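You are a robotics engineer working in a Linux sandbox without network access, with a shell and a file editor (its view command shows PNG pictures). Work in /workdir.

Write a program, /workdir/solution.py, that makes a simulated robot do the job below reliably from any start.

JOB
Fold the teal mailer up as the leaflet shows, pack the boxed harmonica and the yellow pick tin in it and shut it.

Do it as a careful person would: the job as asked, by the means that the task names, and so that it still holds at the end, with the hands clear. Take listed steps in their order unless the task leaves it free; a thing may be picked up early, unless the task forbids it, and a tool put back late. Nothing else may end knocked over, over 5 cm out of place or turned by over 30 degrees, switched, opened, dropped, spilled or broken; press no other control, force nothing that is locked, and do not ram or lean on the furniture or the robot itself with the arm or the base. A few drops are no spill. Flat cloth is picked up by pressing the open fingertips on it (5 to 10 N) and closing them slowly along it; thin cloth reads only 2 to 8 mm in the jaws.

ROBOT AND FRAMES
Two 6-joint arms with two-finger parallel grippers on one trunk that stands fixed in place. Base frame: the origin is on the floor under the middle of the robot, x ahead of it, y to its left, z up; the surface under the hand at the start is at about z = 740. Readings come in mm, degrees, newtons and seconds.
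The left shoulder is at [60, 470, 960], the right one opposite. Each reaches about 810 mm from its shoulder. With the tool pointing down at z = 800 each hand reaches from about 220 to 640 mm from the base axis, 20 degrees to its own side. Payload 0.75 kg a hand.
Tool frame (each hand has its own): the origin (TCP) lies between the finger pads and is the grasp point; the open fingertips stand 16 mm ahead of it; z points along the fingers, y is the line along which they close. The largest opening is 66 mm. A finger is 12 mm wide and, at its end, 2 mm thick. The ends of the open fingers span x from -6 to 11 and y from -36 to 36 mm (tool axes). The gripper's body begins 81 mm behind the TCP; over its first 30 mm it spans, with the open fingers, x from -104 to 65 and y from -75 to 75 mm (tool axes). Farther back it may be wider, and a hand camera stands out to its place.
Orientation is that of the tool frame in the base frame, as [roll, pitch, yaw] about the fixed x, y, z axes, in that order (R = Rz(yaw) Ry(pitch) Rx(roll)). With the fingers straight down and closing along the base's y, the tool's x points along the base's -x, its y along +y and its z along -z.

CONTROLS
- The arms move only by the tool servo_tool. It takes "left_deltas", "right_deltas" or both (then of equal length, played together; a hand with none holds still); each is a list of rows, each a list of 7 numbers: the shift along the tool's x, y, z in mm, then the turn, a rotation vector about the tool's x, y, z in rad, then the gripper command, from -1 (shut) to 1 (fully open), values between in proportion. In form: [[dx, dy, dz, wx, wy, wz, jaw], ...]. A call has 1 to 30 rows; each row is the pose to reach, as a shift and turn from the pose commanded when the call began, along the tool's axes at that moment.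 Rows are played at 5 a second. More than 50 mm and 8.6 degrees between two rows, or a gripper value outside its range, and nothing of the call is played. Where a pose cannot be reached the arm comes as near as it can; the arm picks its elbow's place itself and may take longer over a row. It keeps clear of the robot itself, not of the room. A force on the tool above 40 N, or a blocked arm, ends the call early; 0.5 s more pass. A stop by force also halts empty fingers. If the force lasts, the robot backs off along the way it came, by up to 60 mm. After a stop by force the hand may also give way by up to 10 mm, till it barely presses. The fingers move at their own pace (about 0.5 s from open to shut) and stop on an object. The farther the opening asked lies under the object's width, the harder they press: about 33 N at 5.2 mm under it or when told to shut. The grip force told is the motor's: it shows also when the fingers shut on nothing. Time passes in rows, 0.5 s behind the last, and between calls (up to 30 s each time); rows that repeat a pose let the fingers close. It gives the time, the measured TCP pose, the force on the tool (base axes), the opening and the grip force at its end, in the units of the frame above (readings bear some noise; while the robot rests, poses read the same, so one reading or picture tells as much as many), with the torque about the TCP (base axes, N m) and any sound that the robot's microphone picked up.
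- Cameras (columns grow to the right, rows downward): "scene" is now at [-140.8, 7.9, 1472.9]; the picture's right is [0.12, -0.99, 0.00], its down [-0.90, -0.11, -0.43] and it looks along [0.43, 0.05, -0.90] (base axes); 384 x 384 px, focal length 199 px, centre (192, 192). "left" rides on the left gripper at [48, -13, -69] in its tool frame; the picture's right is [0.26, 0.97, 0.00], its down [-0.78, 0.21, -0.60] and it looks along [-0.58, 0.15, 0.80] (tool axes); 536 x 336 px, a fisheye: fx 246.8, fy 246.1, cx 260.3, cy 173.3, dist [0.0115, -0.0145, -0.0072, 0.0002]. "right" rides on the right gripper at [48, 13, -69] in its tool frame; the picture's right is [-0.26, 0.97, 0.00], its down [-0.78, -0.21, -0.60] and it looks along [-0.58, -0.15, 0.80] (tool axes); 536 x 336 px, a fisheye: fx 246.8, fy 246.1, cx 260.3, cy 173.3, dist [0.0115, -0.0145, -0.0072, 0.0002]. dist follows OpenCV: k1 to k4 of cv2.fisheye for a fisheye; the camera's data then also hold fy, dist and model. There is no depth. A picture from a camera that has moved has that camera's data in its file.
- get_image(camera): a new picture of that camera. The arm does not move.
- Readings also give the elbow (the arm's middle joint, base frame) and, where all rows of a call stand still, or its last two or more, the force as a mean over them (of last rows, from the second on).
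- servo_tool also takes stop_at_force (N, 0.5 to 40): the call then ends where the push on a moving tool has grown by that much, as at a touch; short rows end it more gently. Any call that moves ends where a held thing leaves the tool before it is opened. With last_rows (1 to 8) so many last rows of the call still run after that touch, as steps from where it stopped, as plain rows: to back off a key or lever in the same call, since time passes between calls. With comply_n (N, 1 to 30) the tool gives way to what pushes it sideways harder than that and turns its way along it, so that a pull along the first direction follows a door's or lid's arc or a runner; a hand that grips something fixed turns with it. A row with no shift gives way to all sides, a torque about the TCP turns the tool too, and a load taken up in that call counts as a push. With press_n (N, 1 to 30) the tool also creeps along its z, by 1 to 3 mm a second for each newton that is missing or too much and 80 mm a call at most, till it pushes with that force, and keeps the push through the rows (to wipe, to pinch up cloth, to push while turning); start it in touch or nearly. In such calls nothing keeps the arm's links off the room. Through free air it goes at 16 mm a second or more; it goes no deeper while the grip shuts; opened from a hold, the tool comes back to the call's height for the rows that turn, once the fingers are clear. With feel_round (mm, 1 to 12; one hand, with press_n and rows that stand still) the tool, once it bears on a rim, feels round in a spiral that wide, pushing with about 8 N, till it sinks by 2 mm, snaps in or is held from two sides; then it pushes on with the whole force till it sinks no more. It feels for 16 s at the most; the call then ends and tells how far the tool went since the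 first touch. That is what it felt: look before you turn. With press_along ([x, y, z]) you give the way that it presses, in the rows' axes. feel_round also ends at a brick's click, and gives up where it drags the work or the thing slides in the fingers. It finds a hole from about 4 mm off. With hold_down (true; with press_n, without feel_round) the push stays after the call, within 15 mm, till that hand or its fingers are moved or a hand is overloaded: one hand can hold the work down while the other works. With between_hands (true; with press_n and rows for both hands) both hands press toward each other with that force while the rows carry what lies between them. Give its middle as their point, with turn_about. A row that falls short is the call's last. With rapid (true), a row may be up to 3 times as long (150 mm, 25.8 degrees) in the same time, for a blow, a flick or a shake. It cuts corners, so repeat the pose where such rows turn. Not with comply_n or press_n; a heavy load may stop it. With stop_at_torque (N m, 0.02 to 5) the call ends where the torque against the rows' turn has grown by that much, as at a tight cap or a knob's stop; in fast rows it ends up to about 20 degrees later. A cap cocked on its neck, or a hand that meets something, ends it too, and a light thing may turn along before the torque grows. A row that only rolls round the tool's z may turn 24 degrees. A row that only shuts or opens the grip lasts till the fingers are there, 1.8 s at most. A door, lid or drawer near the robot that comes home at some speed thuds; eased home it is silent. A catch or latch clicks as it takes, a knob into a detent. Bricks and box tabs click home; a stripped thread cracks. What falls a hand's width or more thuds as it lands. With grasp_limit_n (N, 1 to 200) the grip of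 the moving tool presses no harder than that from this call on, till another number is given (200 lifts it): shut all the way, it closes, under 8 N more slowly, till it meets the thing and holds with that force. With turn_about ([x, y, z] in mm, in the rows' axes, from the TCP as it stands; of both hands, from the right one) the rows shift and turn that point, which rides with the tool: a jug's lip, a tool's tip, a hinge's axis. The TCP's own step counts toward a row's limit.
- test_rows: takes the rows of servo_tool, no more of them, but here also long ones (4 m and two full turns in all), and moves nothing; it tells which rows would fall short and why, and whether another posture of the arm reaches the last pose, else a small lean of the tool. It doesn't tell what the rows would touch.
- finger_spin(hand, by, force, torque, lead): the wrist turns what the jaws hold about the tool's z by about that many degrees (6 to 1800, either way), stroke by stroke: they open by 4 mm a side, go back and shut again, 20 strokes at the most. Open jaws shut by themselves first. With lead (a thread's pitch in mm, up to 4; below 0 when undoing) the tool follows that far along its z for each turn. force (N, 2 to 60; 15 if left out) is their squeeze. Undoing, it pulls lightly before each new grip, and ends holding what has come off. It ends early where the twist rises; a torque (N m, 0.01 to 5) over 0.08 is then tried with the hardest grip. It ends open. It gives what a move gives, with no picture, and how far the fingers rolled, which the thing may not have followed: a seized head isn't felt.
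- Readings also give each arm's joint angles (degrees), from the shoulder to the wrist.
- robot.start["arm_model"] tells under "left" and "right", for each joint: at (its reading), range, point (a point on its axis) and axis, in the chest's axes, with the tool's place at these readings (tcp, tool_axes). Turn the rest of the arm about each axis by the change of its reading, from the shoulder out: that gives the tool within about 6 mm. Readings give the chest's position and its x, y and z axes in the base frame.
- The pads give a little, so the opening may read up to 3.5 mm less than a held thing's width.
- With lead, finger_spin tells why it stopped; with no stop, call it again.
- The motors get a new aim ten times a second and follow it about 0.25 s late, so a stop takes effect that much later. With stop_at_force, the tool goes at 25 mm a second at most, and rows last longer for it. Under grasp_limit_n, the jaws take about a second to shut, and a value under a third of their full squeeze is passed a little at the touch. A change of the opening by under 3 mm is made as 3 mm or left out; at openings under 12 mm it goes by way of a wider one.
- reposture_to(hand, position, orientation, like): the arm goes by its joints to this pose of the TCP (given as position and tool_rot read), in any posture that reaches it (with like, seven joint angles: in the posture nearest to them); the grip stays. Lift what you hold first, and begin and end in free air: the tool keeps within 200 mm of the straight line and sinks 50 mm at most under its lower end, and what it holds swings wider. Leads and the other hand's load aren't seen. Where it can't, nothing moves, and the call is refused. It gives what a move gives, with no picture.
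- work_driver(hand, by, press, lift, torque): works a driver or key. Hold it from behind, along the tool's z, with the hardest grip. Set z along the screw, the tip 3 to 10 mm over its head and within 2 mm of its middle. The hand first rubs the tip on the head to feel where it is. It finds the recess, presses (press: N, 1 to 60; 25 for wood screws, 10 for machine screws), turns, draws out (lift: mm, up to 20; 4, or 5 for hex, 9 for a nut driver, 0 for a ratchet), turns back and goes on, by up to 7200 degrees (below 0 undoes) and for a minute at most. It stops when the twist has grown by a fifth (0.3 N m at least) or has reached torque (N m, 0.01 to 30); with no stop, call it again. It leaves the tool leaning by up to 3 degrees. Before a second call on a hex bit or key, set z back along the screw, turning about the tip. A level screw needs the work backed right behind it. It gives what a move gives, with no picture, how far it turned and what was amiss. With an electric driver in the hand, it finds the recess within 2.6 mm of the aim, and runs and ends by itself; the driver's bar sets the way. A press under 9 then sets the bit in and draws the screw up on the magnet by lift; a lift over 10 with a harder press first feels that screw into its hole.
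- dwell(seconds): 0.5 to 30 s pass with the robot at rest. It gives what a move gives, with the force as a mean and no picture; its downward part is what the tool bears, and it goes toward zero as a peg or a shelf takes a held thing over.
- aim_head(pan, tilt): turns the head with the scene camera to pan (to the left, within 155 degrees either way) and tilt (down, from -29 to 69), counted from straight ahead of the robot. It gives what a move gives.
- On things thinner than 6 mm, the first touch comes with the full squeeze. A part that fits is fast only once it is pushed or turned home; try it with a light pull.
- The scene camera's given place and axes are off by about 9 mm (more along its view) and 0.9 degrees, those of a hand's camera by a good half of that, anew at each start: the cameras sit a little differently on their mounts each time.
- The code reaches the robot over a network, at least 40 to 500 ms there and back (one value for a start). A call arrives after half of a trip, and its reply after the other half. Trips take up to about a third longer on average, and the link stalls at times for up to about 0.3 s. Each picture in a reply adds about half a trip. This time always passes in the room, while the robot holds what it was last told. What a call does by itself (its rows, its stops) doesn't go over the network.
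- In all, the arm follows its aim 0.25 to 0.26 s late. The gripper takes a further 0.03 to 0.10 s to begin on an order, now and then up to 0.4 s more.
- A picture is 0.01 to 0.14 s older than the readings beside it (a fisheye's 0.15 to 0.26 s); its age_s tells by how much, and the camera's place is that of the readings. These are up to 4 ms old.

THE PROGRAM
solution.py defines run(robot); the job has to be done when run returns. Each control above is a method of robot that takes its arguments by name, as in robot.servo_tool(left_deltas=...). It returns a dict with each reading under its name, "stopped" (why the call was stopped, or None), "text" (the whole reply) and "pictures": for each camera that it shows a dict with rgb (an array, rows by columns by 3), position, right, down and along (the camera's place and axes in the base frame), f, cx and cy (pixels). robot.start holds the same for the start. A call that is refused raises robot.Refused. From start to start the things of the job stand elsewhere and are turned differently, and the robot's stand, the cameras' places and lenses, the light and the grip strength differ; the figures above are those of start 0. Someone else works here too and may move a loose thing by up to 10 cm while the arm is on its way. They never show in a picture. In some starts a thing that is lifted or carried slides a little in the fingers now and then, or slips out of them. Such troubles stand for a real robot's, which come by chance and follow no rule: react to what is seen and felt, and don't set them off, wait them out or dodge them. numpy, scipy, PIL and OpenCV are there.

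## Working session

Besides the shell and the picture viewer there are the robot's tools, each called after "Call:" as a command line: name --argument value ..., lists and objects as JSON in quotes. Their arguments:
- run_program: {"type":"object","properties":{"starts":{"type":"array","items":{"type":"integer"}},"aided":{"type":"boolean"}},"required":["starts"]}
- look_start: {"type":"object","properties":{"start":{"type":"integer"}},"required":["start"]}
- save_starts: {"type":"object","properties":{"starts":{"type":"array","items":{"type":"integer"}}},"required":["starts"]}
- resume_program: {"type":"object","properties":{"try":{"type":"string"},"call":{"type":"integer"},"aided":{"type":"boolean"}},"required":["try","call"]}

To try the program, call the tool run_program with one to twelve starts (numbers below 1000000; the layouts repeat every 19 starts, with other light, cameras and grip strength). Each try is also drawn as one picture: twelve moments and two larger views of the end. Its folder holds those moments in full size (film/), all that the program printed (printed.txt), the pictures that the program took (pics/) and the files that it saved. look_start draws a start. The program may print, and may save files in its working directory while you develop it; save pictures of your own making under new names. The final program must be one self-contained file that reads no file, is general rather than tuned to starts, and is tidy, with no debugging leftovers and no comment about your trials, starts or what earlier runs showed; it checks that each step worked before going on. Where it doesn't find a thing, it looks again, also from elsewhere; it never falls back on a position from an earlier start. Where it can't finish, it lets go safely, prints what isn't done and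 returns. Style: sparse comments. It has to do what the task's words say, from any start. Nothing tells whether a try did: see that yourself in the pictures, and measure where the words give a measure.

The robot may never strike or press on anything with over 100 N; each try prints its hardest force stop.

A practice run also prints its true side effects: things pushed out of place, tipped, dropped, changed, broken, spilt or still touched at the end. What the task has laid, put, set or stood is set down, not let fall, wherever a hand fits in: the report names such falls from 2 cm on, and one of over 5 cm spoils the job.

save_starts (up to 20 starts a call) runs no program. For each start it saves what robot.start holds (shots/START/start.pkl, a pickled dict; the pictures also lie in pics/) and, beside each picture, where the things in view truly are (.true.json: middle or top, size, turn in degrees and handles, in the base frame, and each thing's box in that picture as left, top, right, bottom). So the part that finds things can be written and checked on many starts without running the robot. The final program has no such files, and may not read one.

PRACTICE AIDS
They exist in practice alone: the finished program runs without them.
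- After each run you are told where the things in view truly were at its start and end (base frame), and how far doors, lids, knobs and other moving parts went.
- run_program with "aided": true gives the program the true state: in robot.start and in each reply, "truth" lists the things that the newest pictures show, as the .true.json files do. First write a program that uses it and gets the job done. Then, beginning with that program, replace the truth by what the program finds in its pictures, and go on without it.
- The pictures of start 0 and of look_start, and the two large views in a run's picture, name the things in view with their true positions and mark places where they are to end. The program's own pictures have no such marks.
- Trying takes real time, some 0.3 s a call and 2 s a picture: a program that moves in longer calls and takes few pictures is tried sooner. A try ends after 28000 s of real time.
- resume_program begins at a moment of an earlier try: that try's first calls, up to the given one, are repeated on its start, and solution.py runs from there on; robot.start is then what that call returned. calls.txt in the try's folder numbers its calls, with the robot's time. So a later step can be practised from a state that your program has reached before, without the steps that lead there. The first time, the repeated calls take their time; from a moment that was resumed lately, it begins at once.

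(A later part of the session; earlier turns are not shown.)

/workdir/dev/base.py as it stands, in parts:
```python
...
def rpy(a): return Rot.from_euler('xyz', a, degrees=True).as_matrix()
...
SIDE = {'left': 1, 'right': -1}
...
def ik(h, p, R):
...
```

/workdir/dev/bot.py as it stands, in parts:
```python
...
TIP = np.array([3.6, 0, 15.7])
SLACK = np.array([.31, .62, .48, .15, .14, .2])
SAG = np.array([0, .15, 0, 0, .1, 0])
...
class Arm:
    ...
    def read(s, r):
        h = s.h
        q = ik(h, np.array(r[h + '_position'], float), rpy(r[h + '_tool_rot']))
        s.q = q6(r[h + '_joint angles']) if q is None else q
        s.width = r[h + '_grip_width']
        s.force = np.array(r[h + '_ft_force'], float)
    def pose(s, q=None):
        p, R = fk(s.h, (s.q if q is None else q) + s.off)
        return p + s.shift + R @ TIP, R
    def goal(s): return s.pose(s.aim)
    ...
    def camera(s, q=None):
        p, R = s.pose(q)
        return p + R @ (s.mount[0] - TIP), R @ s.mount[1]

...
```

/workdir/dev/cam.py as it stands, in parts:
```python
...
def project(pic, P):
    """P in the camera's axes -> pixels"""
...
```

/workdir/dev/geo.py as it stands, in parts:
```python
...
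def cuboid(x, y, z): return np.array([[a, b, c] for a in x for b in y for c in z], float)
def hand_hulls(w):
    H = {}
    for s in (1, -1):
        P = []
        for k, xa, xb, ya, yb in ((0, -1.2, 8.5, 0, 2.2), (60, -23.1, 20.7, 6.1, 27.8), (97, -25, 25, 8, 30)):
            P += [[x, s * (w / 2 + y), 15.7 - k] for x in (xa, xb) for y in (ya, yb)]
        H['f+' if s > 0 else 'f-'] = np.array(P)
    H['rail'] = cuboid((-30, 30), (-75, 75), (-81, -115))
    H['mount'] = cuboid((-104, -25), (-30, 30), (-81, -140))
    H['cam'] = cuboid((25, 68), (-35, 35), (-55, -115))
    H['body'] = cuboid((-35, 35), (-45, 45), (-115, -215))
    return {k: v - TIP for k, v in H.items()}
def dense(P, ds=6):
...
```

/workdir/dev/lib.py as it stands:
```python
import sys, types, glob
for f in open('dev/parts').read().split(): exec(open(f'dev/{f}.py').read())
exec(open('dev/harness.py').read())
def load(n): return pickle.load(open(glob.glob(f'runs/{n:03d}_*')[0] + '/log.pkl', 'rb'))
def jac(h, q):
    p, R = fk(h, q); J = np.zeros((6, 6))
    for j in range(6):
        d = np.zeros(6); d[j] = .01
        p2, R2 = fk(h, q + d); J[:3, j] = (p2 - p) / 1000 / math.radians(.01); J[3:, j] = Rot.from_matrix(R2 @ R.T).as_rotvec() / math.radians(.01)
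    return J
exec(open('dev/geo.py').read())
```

View /workdir/v/m.png

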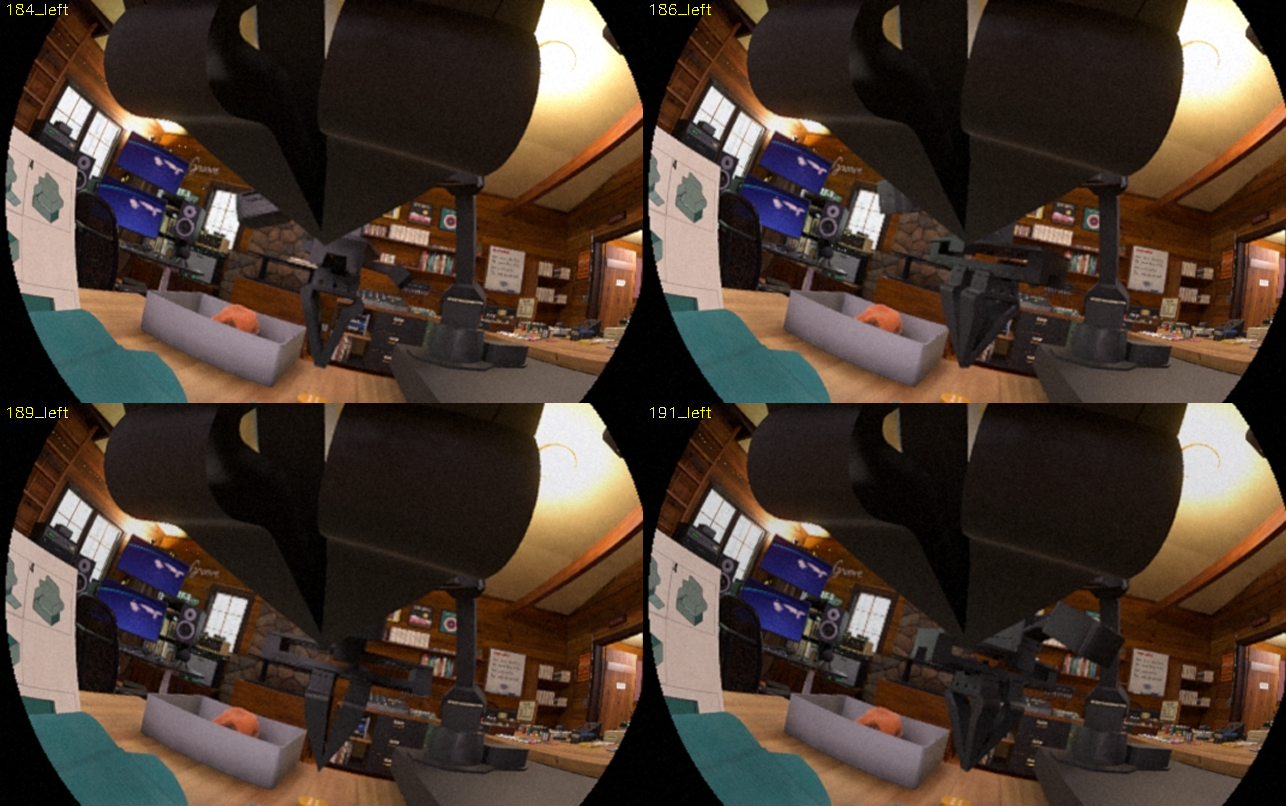

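```bash
cd /workdir && cat > dev/t.py <<'EOF'
exec(open('dev/lib.py').read())
ims=[]
for e in load(17):
    if e['name']!='get_image': continue
    pic=e['r']['pictures']['left']; L,R=e['arms']['left'],e['arms']['right']
    c,C=L.camera(); p,G=R.pose(); k=3.2
    im=np.clip((pic['rgb'][...,::-1]/255.)**.5*255,0,255).astype(np.uint8)
    im=cv2.resize(im,None,fx=k,fy=k,interpolation=cv2.INTER_CUBIC)
    for n,V in hand_hulls(0).items():
        if n[0]=='f': continue
        for i in range(8):
            for j in (1,2,4):
                if i&j==0:
                    uv=(project(pic,(np.linspace(V[i],V[i|j],6)@G.T+p-c)@C)+.5)*k-.5
                    cv2.polylines(im,[np.round(uv).astype(np.int32)],False,{'rail':(0,255,0),'mount':(255,255,0),'cam':(0,0,255),'body':(0,255,255)}[n],1)
    im=im[::-1,::-1][int(140*k):int(315*k),int(170*k):int(410*k)]
    ims.append(im)
cv2.imwrite('v/m.png',np.vstack([np.hstack(ims[:2]),np.hstack(ims[2:])]))
EOF
python3 dev/t.py
```

```text
(no output)
```

View /workdir/v/m.png

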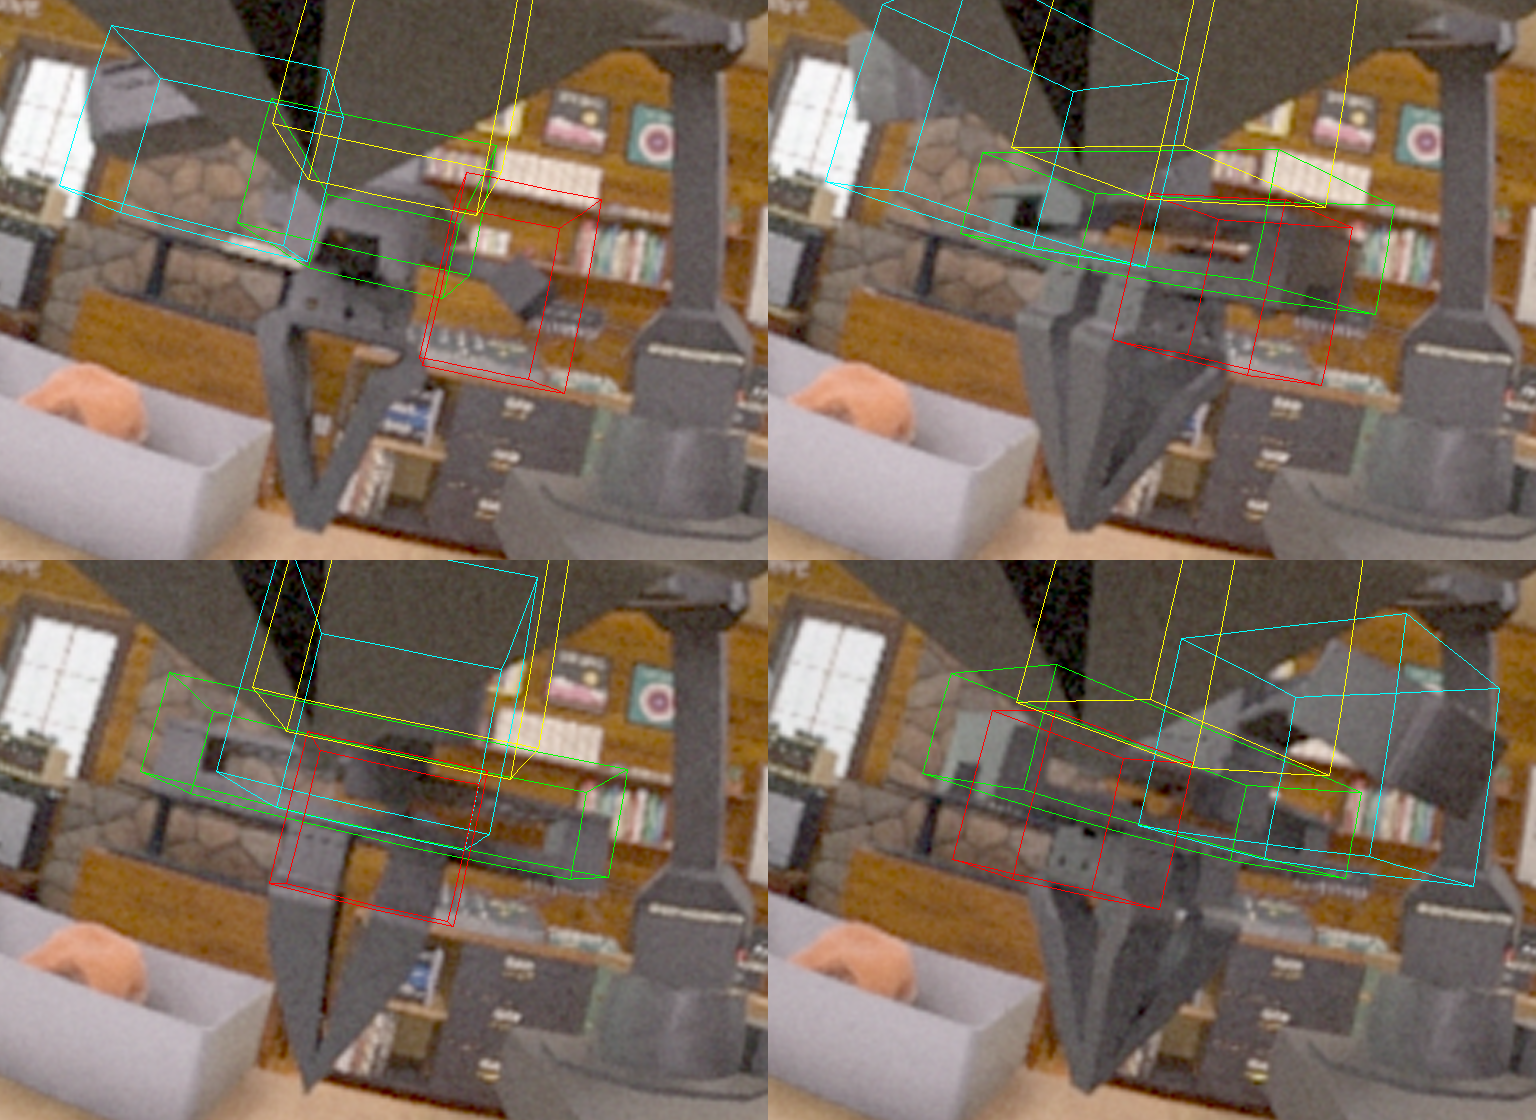

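```bash
cd /workdir && python3 - <<'EOF'
s=open('dev/geo.py').read()
a=s.index("    H['rail']"); b=s.index("    return {k: v - TIP")
s=s[:a]+"""    H['rail'] = cuboid((-15, 17), (-75, 75), (-80, -106))
    H['mount'] = cuboid((-104, -62), (-23, 23), (-97, -150))
    H['arm'] = cuboid((-62, -20), (-23, 23), (-118, -155))
    H['cam'] = cuboid((36, 66), (-26, 26), (-64, -92))
    H['body'] = cuboid((-27, 29), (-33, 33), (-106, -215))
"""+s[b:]
open('dev/geo.py','w').write(s)
EOF
cat > dev/t.py <<'EOF'
exec(open('dev/lib.py').read())
for h in SIDE:
  D,T=[],[]
  for n in (6,7,9,10,11,12,13,14,15,16,17):
    for e in load(n):
        r=e['r']
        if e['name']!='servo_tool' or r['stopped'] or 'press_n' in e['kw'] or (n==13 and e['n']>57): continue
        a=e['arms'][h]
        qc=ik(h,*a.cmd); q=ik(h,np.array(r[h+'_position']),rpy(r[h+'_tool_rot']))
        if qc is None or q is None or abs(qc-q).max()>8: continue
        D.append(qc-q); T.append(jac(h,q).T@np.r_[r[h+'_ft_force'],r[h+'_torque']])
  D,T=np.array(D),np.array(T)
  for j in range(6):
    A=np.c_[D[:,j],np.ones(len(D))]; k=np.linalg.lstsq(A,T[:,j],rcond=None)[0]
    print(h,j,len(D),'Nm/deg',k.round(3).tolist(),'res',(A@k-T[:,j]).std().round(3),'dq std',D[:,j].std().round(2), 'max',abs(D[:,j]).max().round(2))
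EOF
python3 dev/t.py
```

```text
left 0 376 Nm/deg [-0.888, -0.044] res 0.669 dq std 0.59 max 3.55
left 1 376 Nm/deg [-1.569, -0.106] res 1.218 dq std 0.74 max 3.54
left 2 376 Nm/deg [-3.272, 0.971] res 1.387 dq std 0.62 max 5.14
left 3 376 Nm/deg [-0.113, -0.079] res 0.44 dq std 0.44 max 3.63
left 4 376 Nm/deg [-0.845, 0.068] res 1.371 dq std 0.33 max 2.09
left 5 376 Nm/deg [-0.046, -0.025] res 0.073 dq std 0.52 max 3.73
right 0 376 Nm/deg [-1.323, -0.018] res 0.363 dq std 0.38 max 2.24
right 1 376 Nm/deg [-3.619, -0.893] res 1.222 dq std 0.82 max 2.16
right 2 376 Nm/deg [-1.844, -0.141] res 1.215 dq std 0.44 max 1.75
right 3 376 Nm/deg [-0.626, 0.011] res 0.2 dq std 0.29 max 1.1
right 4 376 Nm/deg [-1.972, -0.55] res 0.877 dq std 0.45 max 1.57
right 5 376 Nm/deg [-0.202, 0.021] res 0.067 dq std 0.34 max 1.22
```

```bash
cd /workdir && cat > dev/t.py <<'EOF'
exec(open('dev/lib.py').read())
for n,h,ks in ((7,'right',range(37,43)),(7,'left',range(48,59)),(13,'right',(33,34,35)),(13,'left',(39,40,41,42)),(12,'left',(40,41,42,48,49,50))):
    for e in load(n):
        if e['n'] not in ks: continue
        r=e['r']; a=e['arms'][h]
        qc=ik(h,*a.cmd); q=ik(h,np.array(r[h+'_position']),rpy(r[h+'_tool_rot']))
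        print(n,e['n'],h[0],qc-q,-jac(h,q).T@np.r_[r[h+'_ft_force'],r[h+'_torque']])
EOF
python3 dev/t.py
```

```text
7 37 r [ 0.19  0.55 -0.02 -0.17 -0.27  0.07] [-0.41  0.58 -1.02  0.04 -0.88 -0.02]
7 38 r [ 0.15  0.48 -0.01 -0.24 -0.02  0.01] [-0.27  1.52  0.11 -0.08 -0.48 -0.  ]
7 39 r [ 0.13  0.47 -0.11 -0.2  -0.01 -0.1 ] [-0.62  1.04 -1.1  -0.04 -1.09 -0.06]
7 40 r [ 0.16  0.58 -0.09 -0.39  0.02  0.13] [ 0.13  1.57  0.29 -0.06 -0.33 -0.02]
7 41 r [ 0.18  0.83  0.05 -0.23 -0.45  0.  ] [ 0.32  2.04 -1.92  0.06 -1.65 -0.14]
7 42 r [ 0.18  1.12  0.15  0.05 -0.79 -0.35] [ 0.06  3.99 -1.53  0.01 -2.12 -0.08]
7 48 l [-0.25  0.66 -0.38  0.3  -0.17 -0.43] [-0.88  0.99 -1.33  0.5  -0.67 -0.05]
7 49 l [-0.3   0.52 -0.18  0.37 -0.   -0.57] [-0.58  1.08 -1.03  0.41 -0.58 -0.04]
7 50 l [-0.17  0.52 -0.05  0.71 -0.11 -0.75] [-0.49  1.64 -1.37  0.5  -0.76 -0.06]
7 51 l [-0.11  0.85 -0.17  0.71 -0.21 -0.85] [-0.27  2.32 -1.6   0.59 -0.88 -0.09]
7 52 l [ 0.15  1.01 -0.24  1.08 -0.64 -1.08] [ 0.3   3.72 -2.26  0.61 -1.22 -0.22]Traceback (most recent call last):
  File "/workdir/dev/t.py", line 6, in <module>
    qc=ik(h,*a.cmd); q=ik(h,np.array(r[h+'_position']),rpy(r[h+'_tool_rot']))
                                     ~^^^^^^^^^^^^^^^
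KeyError: 'left_position'
```

```bash
cd /workdir && cat > dev/t.py <<'EOF'
exec(open('dev/lib.py').read())
for n,h,ks in ((7,'left',range(54,66)),(13,'right',(33,34,35)),(12,'right',(33,34)),(17,'right',(126,127)),(12,'left',(40,41,42,48,49,50))):
    for e in load(n):
        if e['n'] not in ks or e['name']!='servo_tool': continue
        r=e['r']; a=e['arms'][h]
        qc=ik(h,*a.cmd); q=ik(h,np.array(r[h+'_position']),rpy(r[h+'_tool_rot']))
        print(n,e['n'],h[0],qc-q,-jac(h,q).T@np.r_[r[h+'_ft_force'],r[h+'_torque']], np.array(r[h+'_torque']))
EOF
python3 dev/t.py
```

```text
7 54 l [ 0.2   0.13 -0.28  0.18  0.01 -0.52] [-0.07 -0.84 -1.81  0.41  0.38  0.01] [-0.01 -0.02  0.  ]
7 55 l [ 0.64  1.2  -0.4   0.29 -0.24 -0.05] [ 0.04  3.23 -2.37  0.85 -0.92  0.11] [ 0.5   0.18 -0.21]
7 56 l [ 1.2   1.25 -0.69  0.58 -0.42 -0.31] [ 0.88  3.47 -3.73  0.94 -0.79  0.03] [ 0.37  0.2  -0.16]
7 57 l [ 1.73  1.36 -0.99  0.97 -0.48 -0.39] [ 1.71  4.35 -4.94  1.22 -0.57  0.14] [ 0.67  0.28 -0.32]
7 58 l [ 2.12  1.59 -1.29  1.38 -0.26 -0.67] [ 2.26  4.2  -6.25  1.41 -0.15  0.12] [ 0.8   0.38 -0.35]
7 61 l [ 1.24 -0.23  0.02 -0.4   0.49  0.09] [ 2.7  -1.43 -0.41 -0.33  1.76  0.16] [ 0.15  0.02 -0.21]
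7 62 l [ 1.22 -0.83  0.05  0.07  0.41  0.11] [ 1.68 -2.67 -1.25 -0.07  2.09  0.1 ] [ 0.38  0.   -0.04]
7 63 l [ 1.22 -0.75  0.07 -0.08  0.47  0.07] [ 2.32 -2.94 -1.13 -0.16  2.17  0.1 ] [ 0.02  0.   -0.15]
7 64 l [ 1.27 -0.76 -0.74 -0.03  0.69 -0.13] [ 1.75 -3.55 -4.41  0.68  2.25  0.02] [ 0.03  0.12 -0.16]
7 65 l [ 1.39 -0.42 -0.71  0.21  0.7   0.03] [ 1.7  -3.43 -4.2   0.74  2.22  0.16] [ 0.08 -0.03 -0.18]
13 33 r [-0.31  0.08  1.15  0.06 -0.82 -0.49] [-0.16  1.79  1.07 -0.17  0.09 -0.02] [-0.13  0.08  0.01]
13 34 r [ 0.33  2.16  0.29 -0.36 -1.39 -0.65] [-0.42  8.7   0.32 -0.57 -3.33 -0.1 ] [-0.54  1.02  0.28]
13 35 r [ 0.32  2.1   0.43 -0.34 -1.45 -0.69] [ 0.2   8.97  0.6  -0.53 -3.13 -0.16] [-0.48  1.01  0.21]
12 33 r [-0.31  0.08  1.15  0.06 -0.82 -0.49] [-0.16  1.79  1.07 -0.17  0.09 -0.02] [-0.13  0.08  0.01]
12 34 r [ 0.29  1.4   0.2   0.   -1.16 -0.8 ] [-0.73  4.96 -1.3  -0.29 -3.08 -0.06] [-0.38  0.65  0.18]
17 126 r [ 0.25  0.53 -0.49 -0.41 -0.25 -0.22] [-0.14  0.03 -2.97  0.09 -1.71 -0.24] [ 0.02  0.19 -0.18]
17 127 r [ 0.27  2.02 -0.05 -0.1  -1.53 -0.41] [-0.1   7.64 -1.15 -0.13 -3.02 -0.17] [-0.4   0.88  0.24]
12 40 l [ 0.24  0.34  0.12  0.64 -0.61 -0.55] [ 0.27  0.61 -2.81  0.24 -1.86 -0.05] [ 0.06 -0.02  0.06]
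12 41 l [ 1.05  0.74 -0.73  0.47 -0.62 -0.13] [ 0.69  0.94 -4.74  0.53 -3.26 -0.04] [0.22 0.07 0.03]
12 42 l [ 1.21 -1.35 -0.51  0.61 -0.31  0.1 ] [ 1.82 -3.21 -2.23  0.79 -0.35  0.1 ] [ 0.02 -0.04 -0.09]
12 48 l [ 0.38  0.38 -0.13  0.64 -0.48 -0.49] [ 0.54  0.16 -2.32  0.24 -1.56 -0.05] [0.09 0.17 0.01]
12 49 l [ 1.5   0.82 -1.02  0.68 -1.24 -0.26] [ 1.53  1.58 -5.83  0.85 -4.19 -0.14] [0.4  0.04 0.13]
12 50 l [ 1.72 -1.74 -0.59  0.75 -0.69  0.13] [ 2.32 -4.54 -4.02  1.04 -1.09  0.05] [ 0.02 -0.04 -0.04]
```

```bash
cd /workdir && cat > dev/t.py <<'EOF'
exec(open('dev/lib.py').read())
for n,h,ks in ((15,'left',range(89,103)),(16,'left',range(104,125)),(17,'left',range(125,140))):
    for e in load(n):
        if e['n'] not in ks or e['name']!='servo_tool' or h+'_deltas' not in e['kw']: continue
        r=e['r']; a=e['arms'][h]
        qc=ik(h,*a.cmd); q=ik(h,np.array(r[h+'_position']),rpy(r[h+'_tool_rot']))
        print(n,e['n'],len(e['kw'][h+'_deltas']),''.join('+' if w>0 else '-' for w in a.way),qc-q,(qc-q-a.way*SLACK+SAG).round(1),a.trim[:3].round(1), (a.pose(q)[0]-a.goal()[0]).round(1))
EOF
python3 dev/t.py
```

```text
15 89 9 -+-++- [-0.25 -0.    0.02  0.16 -0.07 -0.64] [ 0.1 -0.5  0.5  0.  -0.1 -0.4] [-0.3 -0.1  1.3] [ 0.7 -0.1 -0.7]
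15 90 3 -+++-- [-0.42  0.05  0.99  0.23 -0.19 -0.74] [-0.1 -0.4  0.5  0.1  0.1 -0.5] [-0.6 -0.1  1.7] [ 0.1 -1.2 -0.3]
15 91 5 ++++-- [ 0.24 -0.14  1.57  0.33 -0.57 -0.69] [-0.1 -0.6  1.1  0.2 -0.3 -0.5] [-0.6 -0.1  1.7] [ 1.3 -1.3  0.5]
15 92 1 --++-- [-0.43 -1.53  1.    0.18 -0.09 -0.46] [-0.1 -0.8  0.5  0.   0.2 -0.3] [-1.5  0.8  1.4] [-1.7 -0.1 -3.5]
15 93 1 ----++ [-0.42 -1.62  0.03 -0.16 -0.04 -0.19] [-0.1 -0.8  0.5 -0.  -0.1 -0.4] [-0.4  0.9  3.8] [-1.4  0.2 -1.4]
15 94 1 ----++ [-0.41 -1.51 -0.19 -0.19  0.06 -0.07] [-0.1 -0.7  0.3 -0.   0.  -0.3] [0.6 0.7 4.7] [-0.7  0.3 -0.4]
15 96 4 ----++ [-0.31 -1.48  0.47  0.12 -0.55 -0.22] [ 0.  -0.7  1.   0.3 -0.6 -0.4] [1.1 0.5 5. ] [1.7 0.7 2.8]
15 99 9 +-++-- [ 0.49 -1.29  1.08  0.43 -0.81 -0.92] [ 0.2 -0.5  0.6  0.3 -0.6 -0.7] [1.1 0.5 5. ] [2.  1.4 3.2]
15 100 11 +-++-- [ 0.39 -1.13  0.98  0.32 -0.45 -0.8 ] [ 0.1 -0.4  0.5  0.2 -0.2 -0.6] [1.1 0.5 5. ] [ 2.8 -0.2  4.3]
15 101 12 -++++- [-0.38  0.36  0.95  0.38  0.04 -1.03] [-0.1 -0.1  0.5  0.2 -0.  -0.8] [1.1 0.5 5. ] [ 2.8 -1.2  5.8]
15 102 10 +++++- [ 0.26  0.47  0.75  0.2   0.04 -0.85] [-0.1 -0.   0.3  0.1  0.  -0.6] [1.1 0.5 5. ] [ 2.3 -0.6  5.9]
16 104 6 --+-++ [-0.52 -0.93  0.63 -0.02  0.21 -0.09] [-0.2 -0.2  0.1  0.1  0.2 -0.3] [1.1 0.5 5. ] [ 0.2 -0.6  3.6]
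16 106 7 --+-++ [-0.51 -0.89  0.65 -0.19  0.37  0.21] [-0.2 -0.1  0.2 -0.   0.3  0. ] [1.1 0.5 5. ] [ 1.4 -0.2  3.8]
16 109 3 --+-++ [-0.33 -0.6   0.47 -0.38  0.06  0.35] [-0.   0.2 -0.  -0.2  0.   0.1] [1.1 0.5 5. ] [1.8 0.3 6.2]
16 110 4 -+---+ [-0.59  0.57 -0.78 -0.89  0.08  0.69] [-0.3  0.1 -0.3 -0.7  0.3  0.5] [1.1 0.5 5. ] [ 0.4 -1.3  5.1]
16 111 14 ++---+ [ 0.29  0.42 -0.46 -0.23 -0.    0.67] [-0.  -0.   0.  -0.1  0.2  0.5] [0.9 1.2 2.5] [1.6 1.3 1.8]
16 112 17 +-++-- [ 0.46 -1.07  0.45 -0.24 -0.08  0.31] [ 0.1 -0.3 -0.  -0.4  0.2  0.5] [0.9 1.2 2.5] [2.  2.4 0.1]
16 113 9 -+--++ [-0.45  0.25 -0.1   0.34  0.2  -0.4 ] [-0.1 -0.2  0.4  0.5  0.2 -0.6] [0.9 1.2 2.5] [1.5 0.1 1.5]
16 114 15 +-++-- [ 0.45 -0.86  0.56  0.61 -0.02 -0.87] [ 0.1 -0.1  0.1  0.5  0.2 -0.7] [0.9 1.2 2.5] [2.2 2.7 1.2]
16 115 13 -+--++ [-0.49  0.43  0.09  1.26  0.5  -1.31] [-0.2 -0.   0.6  1.4  0.5 -1.5] [0.9 1.2 2.5] [2.6 0.6 2.2]
16 116 19 ++++-- [ 0.56  0.25  1.02  1.22 -0.07 -0.83] [ 0.2 -0.2  0.5  1.1  0.2 -0.6] [0.9 1.2 2.5] [4.1 2.1 1.6]
16 117 17 -+--++ [-0.4   0.12  0.06  0.39 -0.01 -0.28] [-0.1 -0.4  0.5  0.5 -0.1 -0.5] [0.9 1.2 2.5] [ 1.6 -0.1  1.3]
16 118 23 ++++-- [ 0.68  0.19  0.79  0.61 -0.29 -0.42] [ 0.4 -0.3  0.3  0.5 -0.1 -0.2] [0.9 1.2 2.5] [3.6 2.6 1.2]
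16 120 21 -+--++ [-0.45  0.34 -0.08  0.85  0.41 -0.94] [-0.1 -0.1  0.4  1.   0.4 -1.1] [0.9 1.2 2.5] [1.9 0.9 1.4]
16 121 23 ++++-- [ 0.63  0.23  0.9   0.88 -0.15 -0.89] [ 0.3 -0.2  0.4  0.7  0.1 -0.7] [0.9 1.2 2.5] [4.  2.3 1.5]
16 124 21 -+--++ [-0.52  0.28 -0.09  0.16  0.59 -0.19] [-0.2 -0.2  0.4  0.3  0.5 -0.4] [0.9 1.2 2.5] [ 2.7 -0.1  1.5]
17 125 5 --+-++ [-0.51 -0.98  0.44 -0.16  0.22  0.07] [-0.2 -0.2 -0.  -0.   0.2 -0.1] [0.9 1.2 2.5] [-0.   0.4  0.5]
17 128 7 +-++-- [ 0.6  -1.02  0.44 -1.09 -0.5   1.26] [ 0.3 -0.2 -0.  -1.2 -0.3  1.5] [0.9 1.2 2.5] [2.2 2.5 0.9]
17 129 3 -+-++- [-0.14  0.14 -0.33  0.32 -0.07 -0.18] [ 0.2 -0.3  0.2  0.2 -0.1  0. ] [-0.2 -0.   2. ] [0.8 0.6 0.1]
17 130 5 -+-++- [-0.2   0.3  -0.41  1.29 -0.06 -1.21] [ 0.1 -0.2  0.1  1.1 -0.1 -1. ] [-0.2 -0.   2. ] [-0.5  0.4  0.5]
17 131 4 -+-++- [-0.26  0.38 -0.46  1.68 -0.11 -1.64] [ 0.  -0.1  0.   1.5 -0.1 -1.4] [-0.2 -0.   2. ] [-1.3 -0.1  0.9]
17 132 4 -+-++- [-0.33  0.28 -0.31 -0.83  0.02  0.75] [-0.  -0.2  0.2 -1.  -0.   1. ] [-0.2 -0.   2. ] [ 1.  -0.6  1.8]
17 133 15 -+-++- [-0.4   0.33 -0.33  3.63 -0.05 -3.73] [-0.1 -0.1  0.1  3.5 -0.1 -3.5] [-0.2 -0.   2. ] [-1.   0.3  0.1]
17 134 5 -+-++- [-0.48  0.27 -0.22  3.04  0.07 -3.19] [-0.2 -0.2  0.3  2.9  0.  -3. ] [-0.2 -0.   2. ] [-0.9 -0.8  0.5]
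17 135 5 -+-++- [-0.35  0.22 -0.1   2.26 -0.15 -2.33] [-0.  -0.2  0.4  2.1 -0.2 -2.1] [-0.2 -0.   2. ] [-0.3 -1.   0.9]
17 136 6 -+-++- [-0.34  0.28 -0.27  2.01 -0.21 -2.08] [-0.  -0.2  0.2  1.9 -0.3 -1.9] [-0.2 -0.   2. ] [-1.1 -0.6  0.5]
17 137 14 --+++- [-0.22 -1.04  0.64 -0.09 -0.17  0.13] [ 0.1 -0.3  0.2 -0.2 -0.2  0.3] [-0.2 -0.   2. ] [ 0.3 -0.4  0.7]
17 139 17 --+++- [-0.32 -0.67  0.41 -0.03 -0.03  0.24] [-0.   0.1 -0.1 -0.2 -0.1  0.4] [-0.2 -0.   2. ] [-0.4 -0.1  2.8]
```

```bash
cd /workdir; ls; ls dev; wc -l dev/*.py; cat dev/base.py dev/cam.py dev/vis.py
```

```text
dev
geo0.py
pics
runs
shots
solution.py
start0
v
base.py
bot.py
box.py
cal.py
cal2.py
cam.py
e1.py
e10.py
e11.py
e12.py
e13.py
e14.py
e2.py
e3.py
e4.py
e5.py
e6.py
e7.py
e8.py
e9.py
fing.py
fing2.py
fr.py
geo.py
harness.py
lib.py
mk.py
mont.py
parts
rect.py
rect2.py
t.py
top.py
util.py
vis.py
   47 dev/base.py
  184 dev/bot.py
   38 dev/box.py
   22 dev/cal.py
   33 dev/cal2.py
   23 dev/cam.py
   25 dev/e1.py
   39 dev/e10.py
   24 dev/e11.py
   16 dev/e12.py
   21 dev/e13.py
   23 dev/e14.py
   26 dev/e2.py
   22 dev/e3.py
   13 dev/e4.py
   29 dev/e5.py
   12 dev/e6.py
   39 dev/e7.py
   40 dev/e8.py
   46 dev/e9.py
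   59 dev/fing.py
   35 dev/fing2.py
   19 dev/fr.py
   86 dev/geo.py
   52 dev/harness.py
   11 dev/lib.py
   21 dev/mk.py
   17 dev/mont.py
   17 dev/rect.py
   72 dev/rect2.py
    7 dev/t.py
   16 dev/top.py
   12 dev/util.py
   88 dev/vis.py
 1234 total
import math, pickle
import numpy as np
import cv2
from scipy.spatial.transform import Rotation as Rot

def rpy(a): return Rot.from_euler('xyz', a, degrees=True).as_matrix()
def rot(axis, deg):
    axis = np.asarray(axis, float)
    return cv2.Rodrigues(axis / np.linalg.norm(axis) * math.radians(deg))[0]
X, Y, Z = np.eye(3)
DOWN = np.diag([-1.0, 1.0, -1.0])
def tool(yaw=0, pitch=0, roll=0):
    return rot(Z, yaw) @ rot(Y, pitch) @ rot(X, roll) @ DOWN
def ang(Ra, Rb): return math.degrees(Rot.from_matrix(Ra.T @ Rb).magnitude())
SIDE = {'left': 1, 'right': -1}
TOOL0 = np.array([[0, 0, 1.0], [0, 1, 0], [-1, 0, 0]])
def fk(h, q, full=False):
    s = SIDE[h]
    R1 = rot(Z, -s * q[0]) @ rot(Y, q[1])
    sh = np.array([60, 470 * s, 960.0])
    el = sh + R1 @ [59.55, 0, 300]
    R3 = R1 @ rot(Y, q[2] - 90)
    wr = el + 300 * R3[:, 0]
    R = R3 @ rot(X, -s * q[3]) @ rot(Y, q[4]) @ rot(X, -s * q[5]) @ TOOL0
    p = wr + 199.7 * R[:, 2]
    return (p, R, sh, el, wr) if full else (p, R)
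def ik(h, p, R):
    s = SIDE[h]
    w = np.asarray(p, float) - 199.7 * R[:, 2] - [60, 470 * s, 960.0]
    yaw = math.degrees(math.atan2(w[1], w[0]))
    r, d, L = math.hypot(w[0], w[1]), np.linalg.norm(w), math.hypot(59.55, 300)
    c = (d * d - L * L - 300 ** 2) / (2 * L * 300)
    if c > 1: return None
    e = math.acos(c)
    a = math.degrees(math.atan2(r, w[2]) - math.atan2(300 * math.sin(e), L + 300 * math.cos(e)))
    off = math.degrees(math.atan2(59.55, 300))
    q1, q2 = a - off, math.degrees(e) + off
    M = (rot(Z, yaw) @ rot(Y, q1 + q2 - 90)).T @ R @ TOOL0.T
    q4 = math.degrees(math.acos(np.clip(M[0, 0], -1, 1)))
    q3 = math.degrees(math.atan2(M[1, 0], -M[2, 0]))
    q5 = math.degrees(math.atan2(M[0, 1], M[0, 2]))
    return np.array([-s * yaw, q1, q2, -s * q3, q4, -s * q5])
def reach(h, p, R):
    q = ik(h, p, R)
    return q is not None and q[1] < 69 and q[2] > 20 and q[4] < 124 and abs(q[5]) < 172 and abs(q[3]) < 172
def q6(q): return np.array([q[0], q[1], q[3], q[4], q[5], q[6]], float)


def cam_of(pic):
    return np.array(pic['position'], float), np.array([pic['right'], pic['down'], pic['along']], float).T
def project(pic, P):
    """P in the camera's axes -> pixels"""
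    P = np.asarray(P, float)
    if 'dist' not in pic:
        return np.stack([pic['cx'] + pic['f'] * P[..., 0] / P[..., 2], pic['cy'] + pic['f'] * P[..., 1] / P[..., 2]], -1)
    r = np.hypot(P[..., 0], P[..., 1]) + 1e-9
    t = np.arctan2(r, P[..., 2]); k = pic['dist']; t2 = np.minimum(t * t, 2.2)
    d = t * (1 + t2 * (k[0] + t2 * (k[1] + t2 * (k[2] + t2 * k[3])))) / r
    return np.stack([pic['cx'] + pic['f'] * d * P[..., 0], pic['cy'] + pic['fy'] * d * P[..., 1]], -1)
def rays(pic, uv):
    uv = np.asarray(uv, float)
    a = (uv[..., 0] - pic['cx']) / pic['f']; b = (uv[..., 1] - pic['cy']) / pic.get('fy', pic['f'])
    if 'dist' not in pic:
        v = np.stack([a, b, np.ones_like(a)], -1)
        return v / np.linalg.norm(v, axis=-1, keepdims=True)
    d = np.hypot(a, b) + 1e-9; t = d.copy(); k = pic['dist']
    for _ in range(8):
        t2 = np.minimum(t * t, 2.2)
        t = d / (1 + t2 * (k[0] + t2 * (k[1] + t2 * (k[2] + t2 * k[3]))))
    return np.stack([np.sin(t) * a / d, np.sin(t) * b / d, np.cos(t)], -1)

from scipy.optimize import least_squares
from scipy.ndimage import map_coordinates

def sample(img, uv):
    return map_coordinates(img, [uv[..., 1], uv[..., 0]], order=1, mode='nearest')
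def rodr(v): return cv2.Rodrigues(np.asarray(v, float))[0]
def normals(pic, c, R, P, T, O):
    uv = project(pic, (P - c) @ R)
    t = project(pic, (P + .1 * T - c) @ R) - uv
    o = project(pic, (P + .1 * O - c) @ R) - uv
    n = np.stack([t[:, 1], -t[:, 0]], 1)
    n /= np.linalg.norm(n, axis=1)[:, None] + 1e-12
    return uv, n * np.where((n * o).sum(1) < 0, -1, 1)[:, None]

def mount(h):
    s = SIDE[h]
    r = np.array([0.256 * s, 0.9667, 0]); a = np.array([-0.5768, 0.1528 * s, 0.8025])
    r /= np.linalg.norm(r); a -= r * (a @ r); a /= np.linalg.norm(a)
    return np.array([48, -13 * s, -69.]), np.array([r, np.cross(a, r), a]).T
def finger_edges(w):
    P, T, O = [], [], []
    for s in (1, -1):
        y = w / 2
        for k in np.linspace(2, 50, 17): P.append([-1.23 - .365 * k, s * (y + .102 * k), 15.7 - k]); T.append([-.365, s * .102, -1]); O.append(-X)
        for k in np.linspace(2, 30, 15): P.append([8.5 + .204 * k, s * (y + 2.25 + .426 * k), 15.7 - k]); T.append([.204, s * .426, -1]); O.append(X)
        for k in np.linspace(.7, 6.6, 8): P.append([k, s * y, 15.7]); T.append(X); O.append(Z)
    return np.array(P), np.array(T), np.array(O)
def fit_mount(h, pics, w=66):
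    c0, R0 = mount(h); pic = pics[0]
    P, T, O = finger_edges(w)
    V = np.mean([p['rgb'].max(2).astype(np.float32) for p in pics], 0)
    L = np.log(cv2.GaussianBlur(V, (0, 0), 1) + 20); V = cv2.GaussianBlur(V, (0, 0), .7)
    n = normals(pic, c0, R0, P, T, O)[1][::2]
    a = np.arange(-14, 14.1, 1.)
    g = np.stack(np.meshgrid(a, a, a), -1).reshape(-1, 1, 3)
    uv = project(pic, (P[::2] - c0 - g) @ R0)
    sc = np.clip(sample(L, uv + 2.5 * n) - sample(L, uv - 2.5 * n), -.3, .5).mean(1)
    x = np.r_[g[sc.argmax(), 0], 0, 0, 0]
    pose = lambda x: (c0 + x[:3], rodr(x[3:] / 400) @ R0)
    for rng in (6, 3, 2):
        uv, n = normals(pic, *pose(x), P, T, O)
        s = np.arange(-rng - 1, rng + 1.01, .2)
        v = sample(V, uv[:, None] + n[:, None] * s[None, :, None])
        g = v[:, 10:] - v[:, :-10]; k = g.argmax(1); ok = (g.max(1) > 12) & (k > 0) & (k < g.shape[1] - 1)
        t = uv + n * s[5:-5][k][:, None]
        def res(x):
            c, R = pose(x)
            return np.r_[((project(pic, (P - c) @ R) - t) * n).sum(1) * ok, x * [.05, .05, .05, .2, .2, .2]]
        x = least_squares(res, x, loss='cauchy', f_scale=.5).x
    return pose(x), np.mean(ok & (abs(res(x)[:len(P)]) < 1))

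OUTLINE = [[(-114.7, 12), (-114.7, 84)], [(-113, 87), (-111.5, 110), (-98, 134), (-61, 134)], [(-55, 137), (-55, 148)],
           [(-51.5, 152), (-48, 216), (-38, 216)], [(-18, 216), (18, 216)], [(38, 216), (48, 216), (51.5, 152)], [(55, 148), (55, 137)],
           [(61, 134), (98, 134), (111.5, 110), (112.5, 94)], [(124, 96), (131, 106), (140, 114.5), (150, 121.7), (162, 129), (194, 129), (211.5, 80)],
           [(222, 72.3), (253, 72.3), (261, 70.8), (267.4, 66.5), (271.8, 60), (273.3, 52), (273.3, 0)]]
def outline(ds=4):
    P, T = [], []
    for line in OUTLINE:
        for a, b in zip(np.array(line), np.array(line)[1:]):
            L = np.linalg.norm(b - a); n = max(1, int(L / ds))
            for k in range(n):
                p = a + (b - a) * (k + .5) / n; t = (b - a) / L
                P += [[p[0], p[1], 3], [p[0], -p[1], 3]]; T += [[t[0], t[1], 0], [-t[0], t[1], 0]]
    return np.array(P), np.array(T), np.cross(Z, T)
def tealness(rgb):
    f = cv2.GaussianBlur(rgb.astype(np.float32), (0, 0), 0.7)
    return ((f[..., 1] + f[..., 2]) / 2 - f[..., 0]) / (f.sum(2) + 40)
def fit_flat(pic, c, R, sched=(45, 30, 20, 12, 8, 5, 4, 3), keep=None):
    P, T, O = outline()
    if keep is not None:
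        k = keep(P); P, T, O = P[k], T[k], O[k]
    G = tealness(pic['rgb'])
    for w in sched:
        Q = P.copy(); Q[((c - P) * O).sum(1) > 0, 2] = 1.5
        uv, n = normals(pic, c, R, Q, T, O)
        s = np.arange(-w - 3, w + 3.01, .25)
        S = uv[:, None] + n[:, None] * s[None, :, None]
        v = sample(G, S) * ((S >= 0) & (S <= [535, 335])).all(-1)
        g = (v[:, 8:-16] - v[:, 16:-8]) * ((v[:, :-24] > 0.05) & (v[:, 24:] < -0.05))
        ok = g.max(1) > 0.04
        t = uv + n * s[12:-12][g.argmax(1)][:, None]
        if ok.sum() < 20: return c, R, 0, None
        def res(x): return ((project(pic, (Q[ok] - c - x[:3]) @ (rodr(x[3:] / 300) @ R)) - t[ok]) * n[ok]).sum(1)
        x = least_squares(lambda x: np.r_[res(x), x * 0.1], np.zeros(6), loss='soft_l1', f_scale=max(w / 8, .5)).x
        e = res(x); c = c + x[:3]; R = rodr(x[3:] / 300) @ R
    good = abs(e) < 1.2
    return c, R, good.sum(), (Q[ok][good], t[ok][good], n[ok][good], np.median(abs(e)))
```

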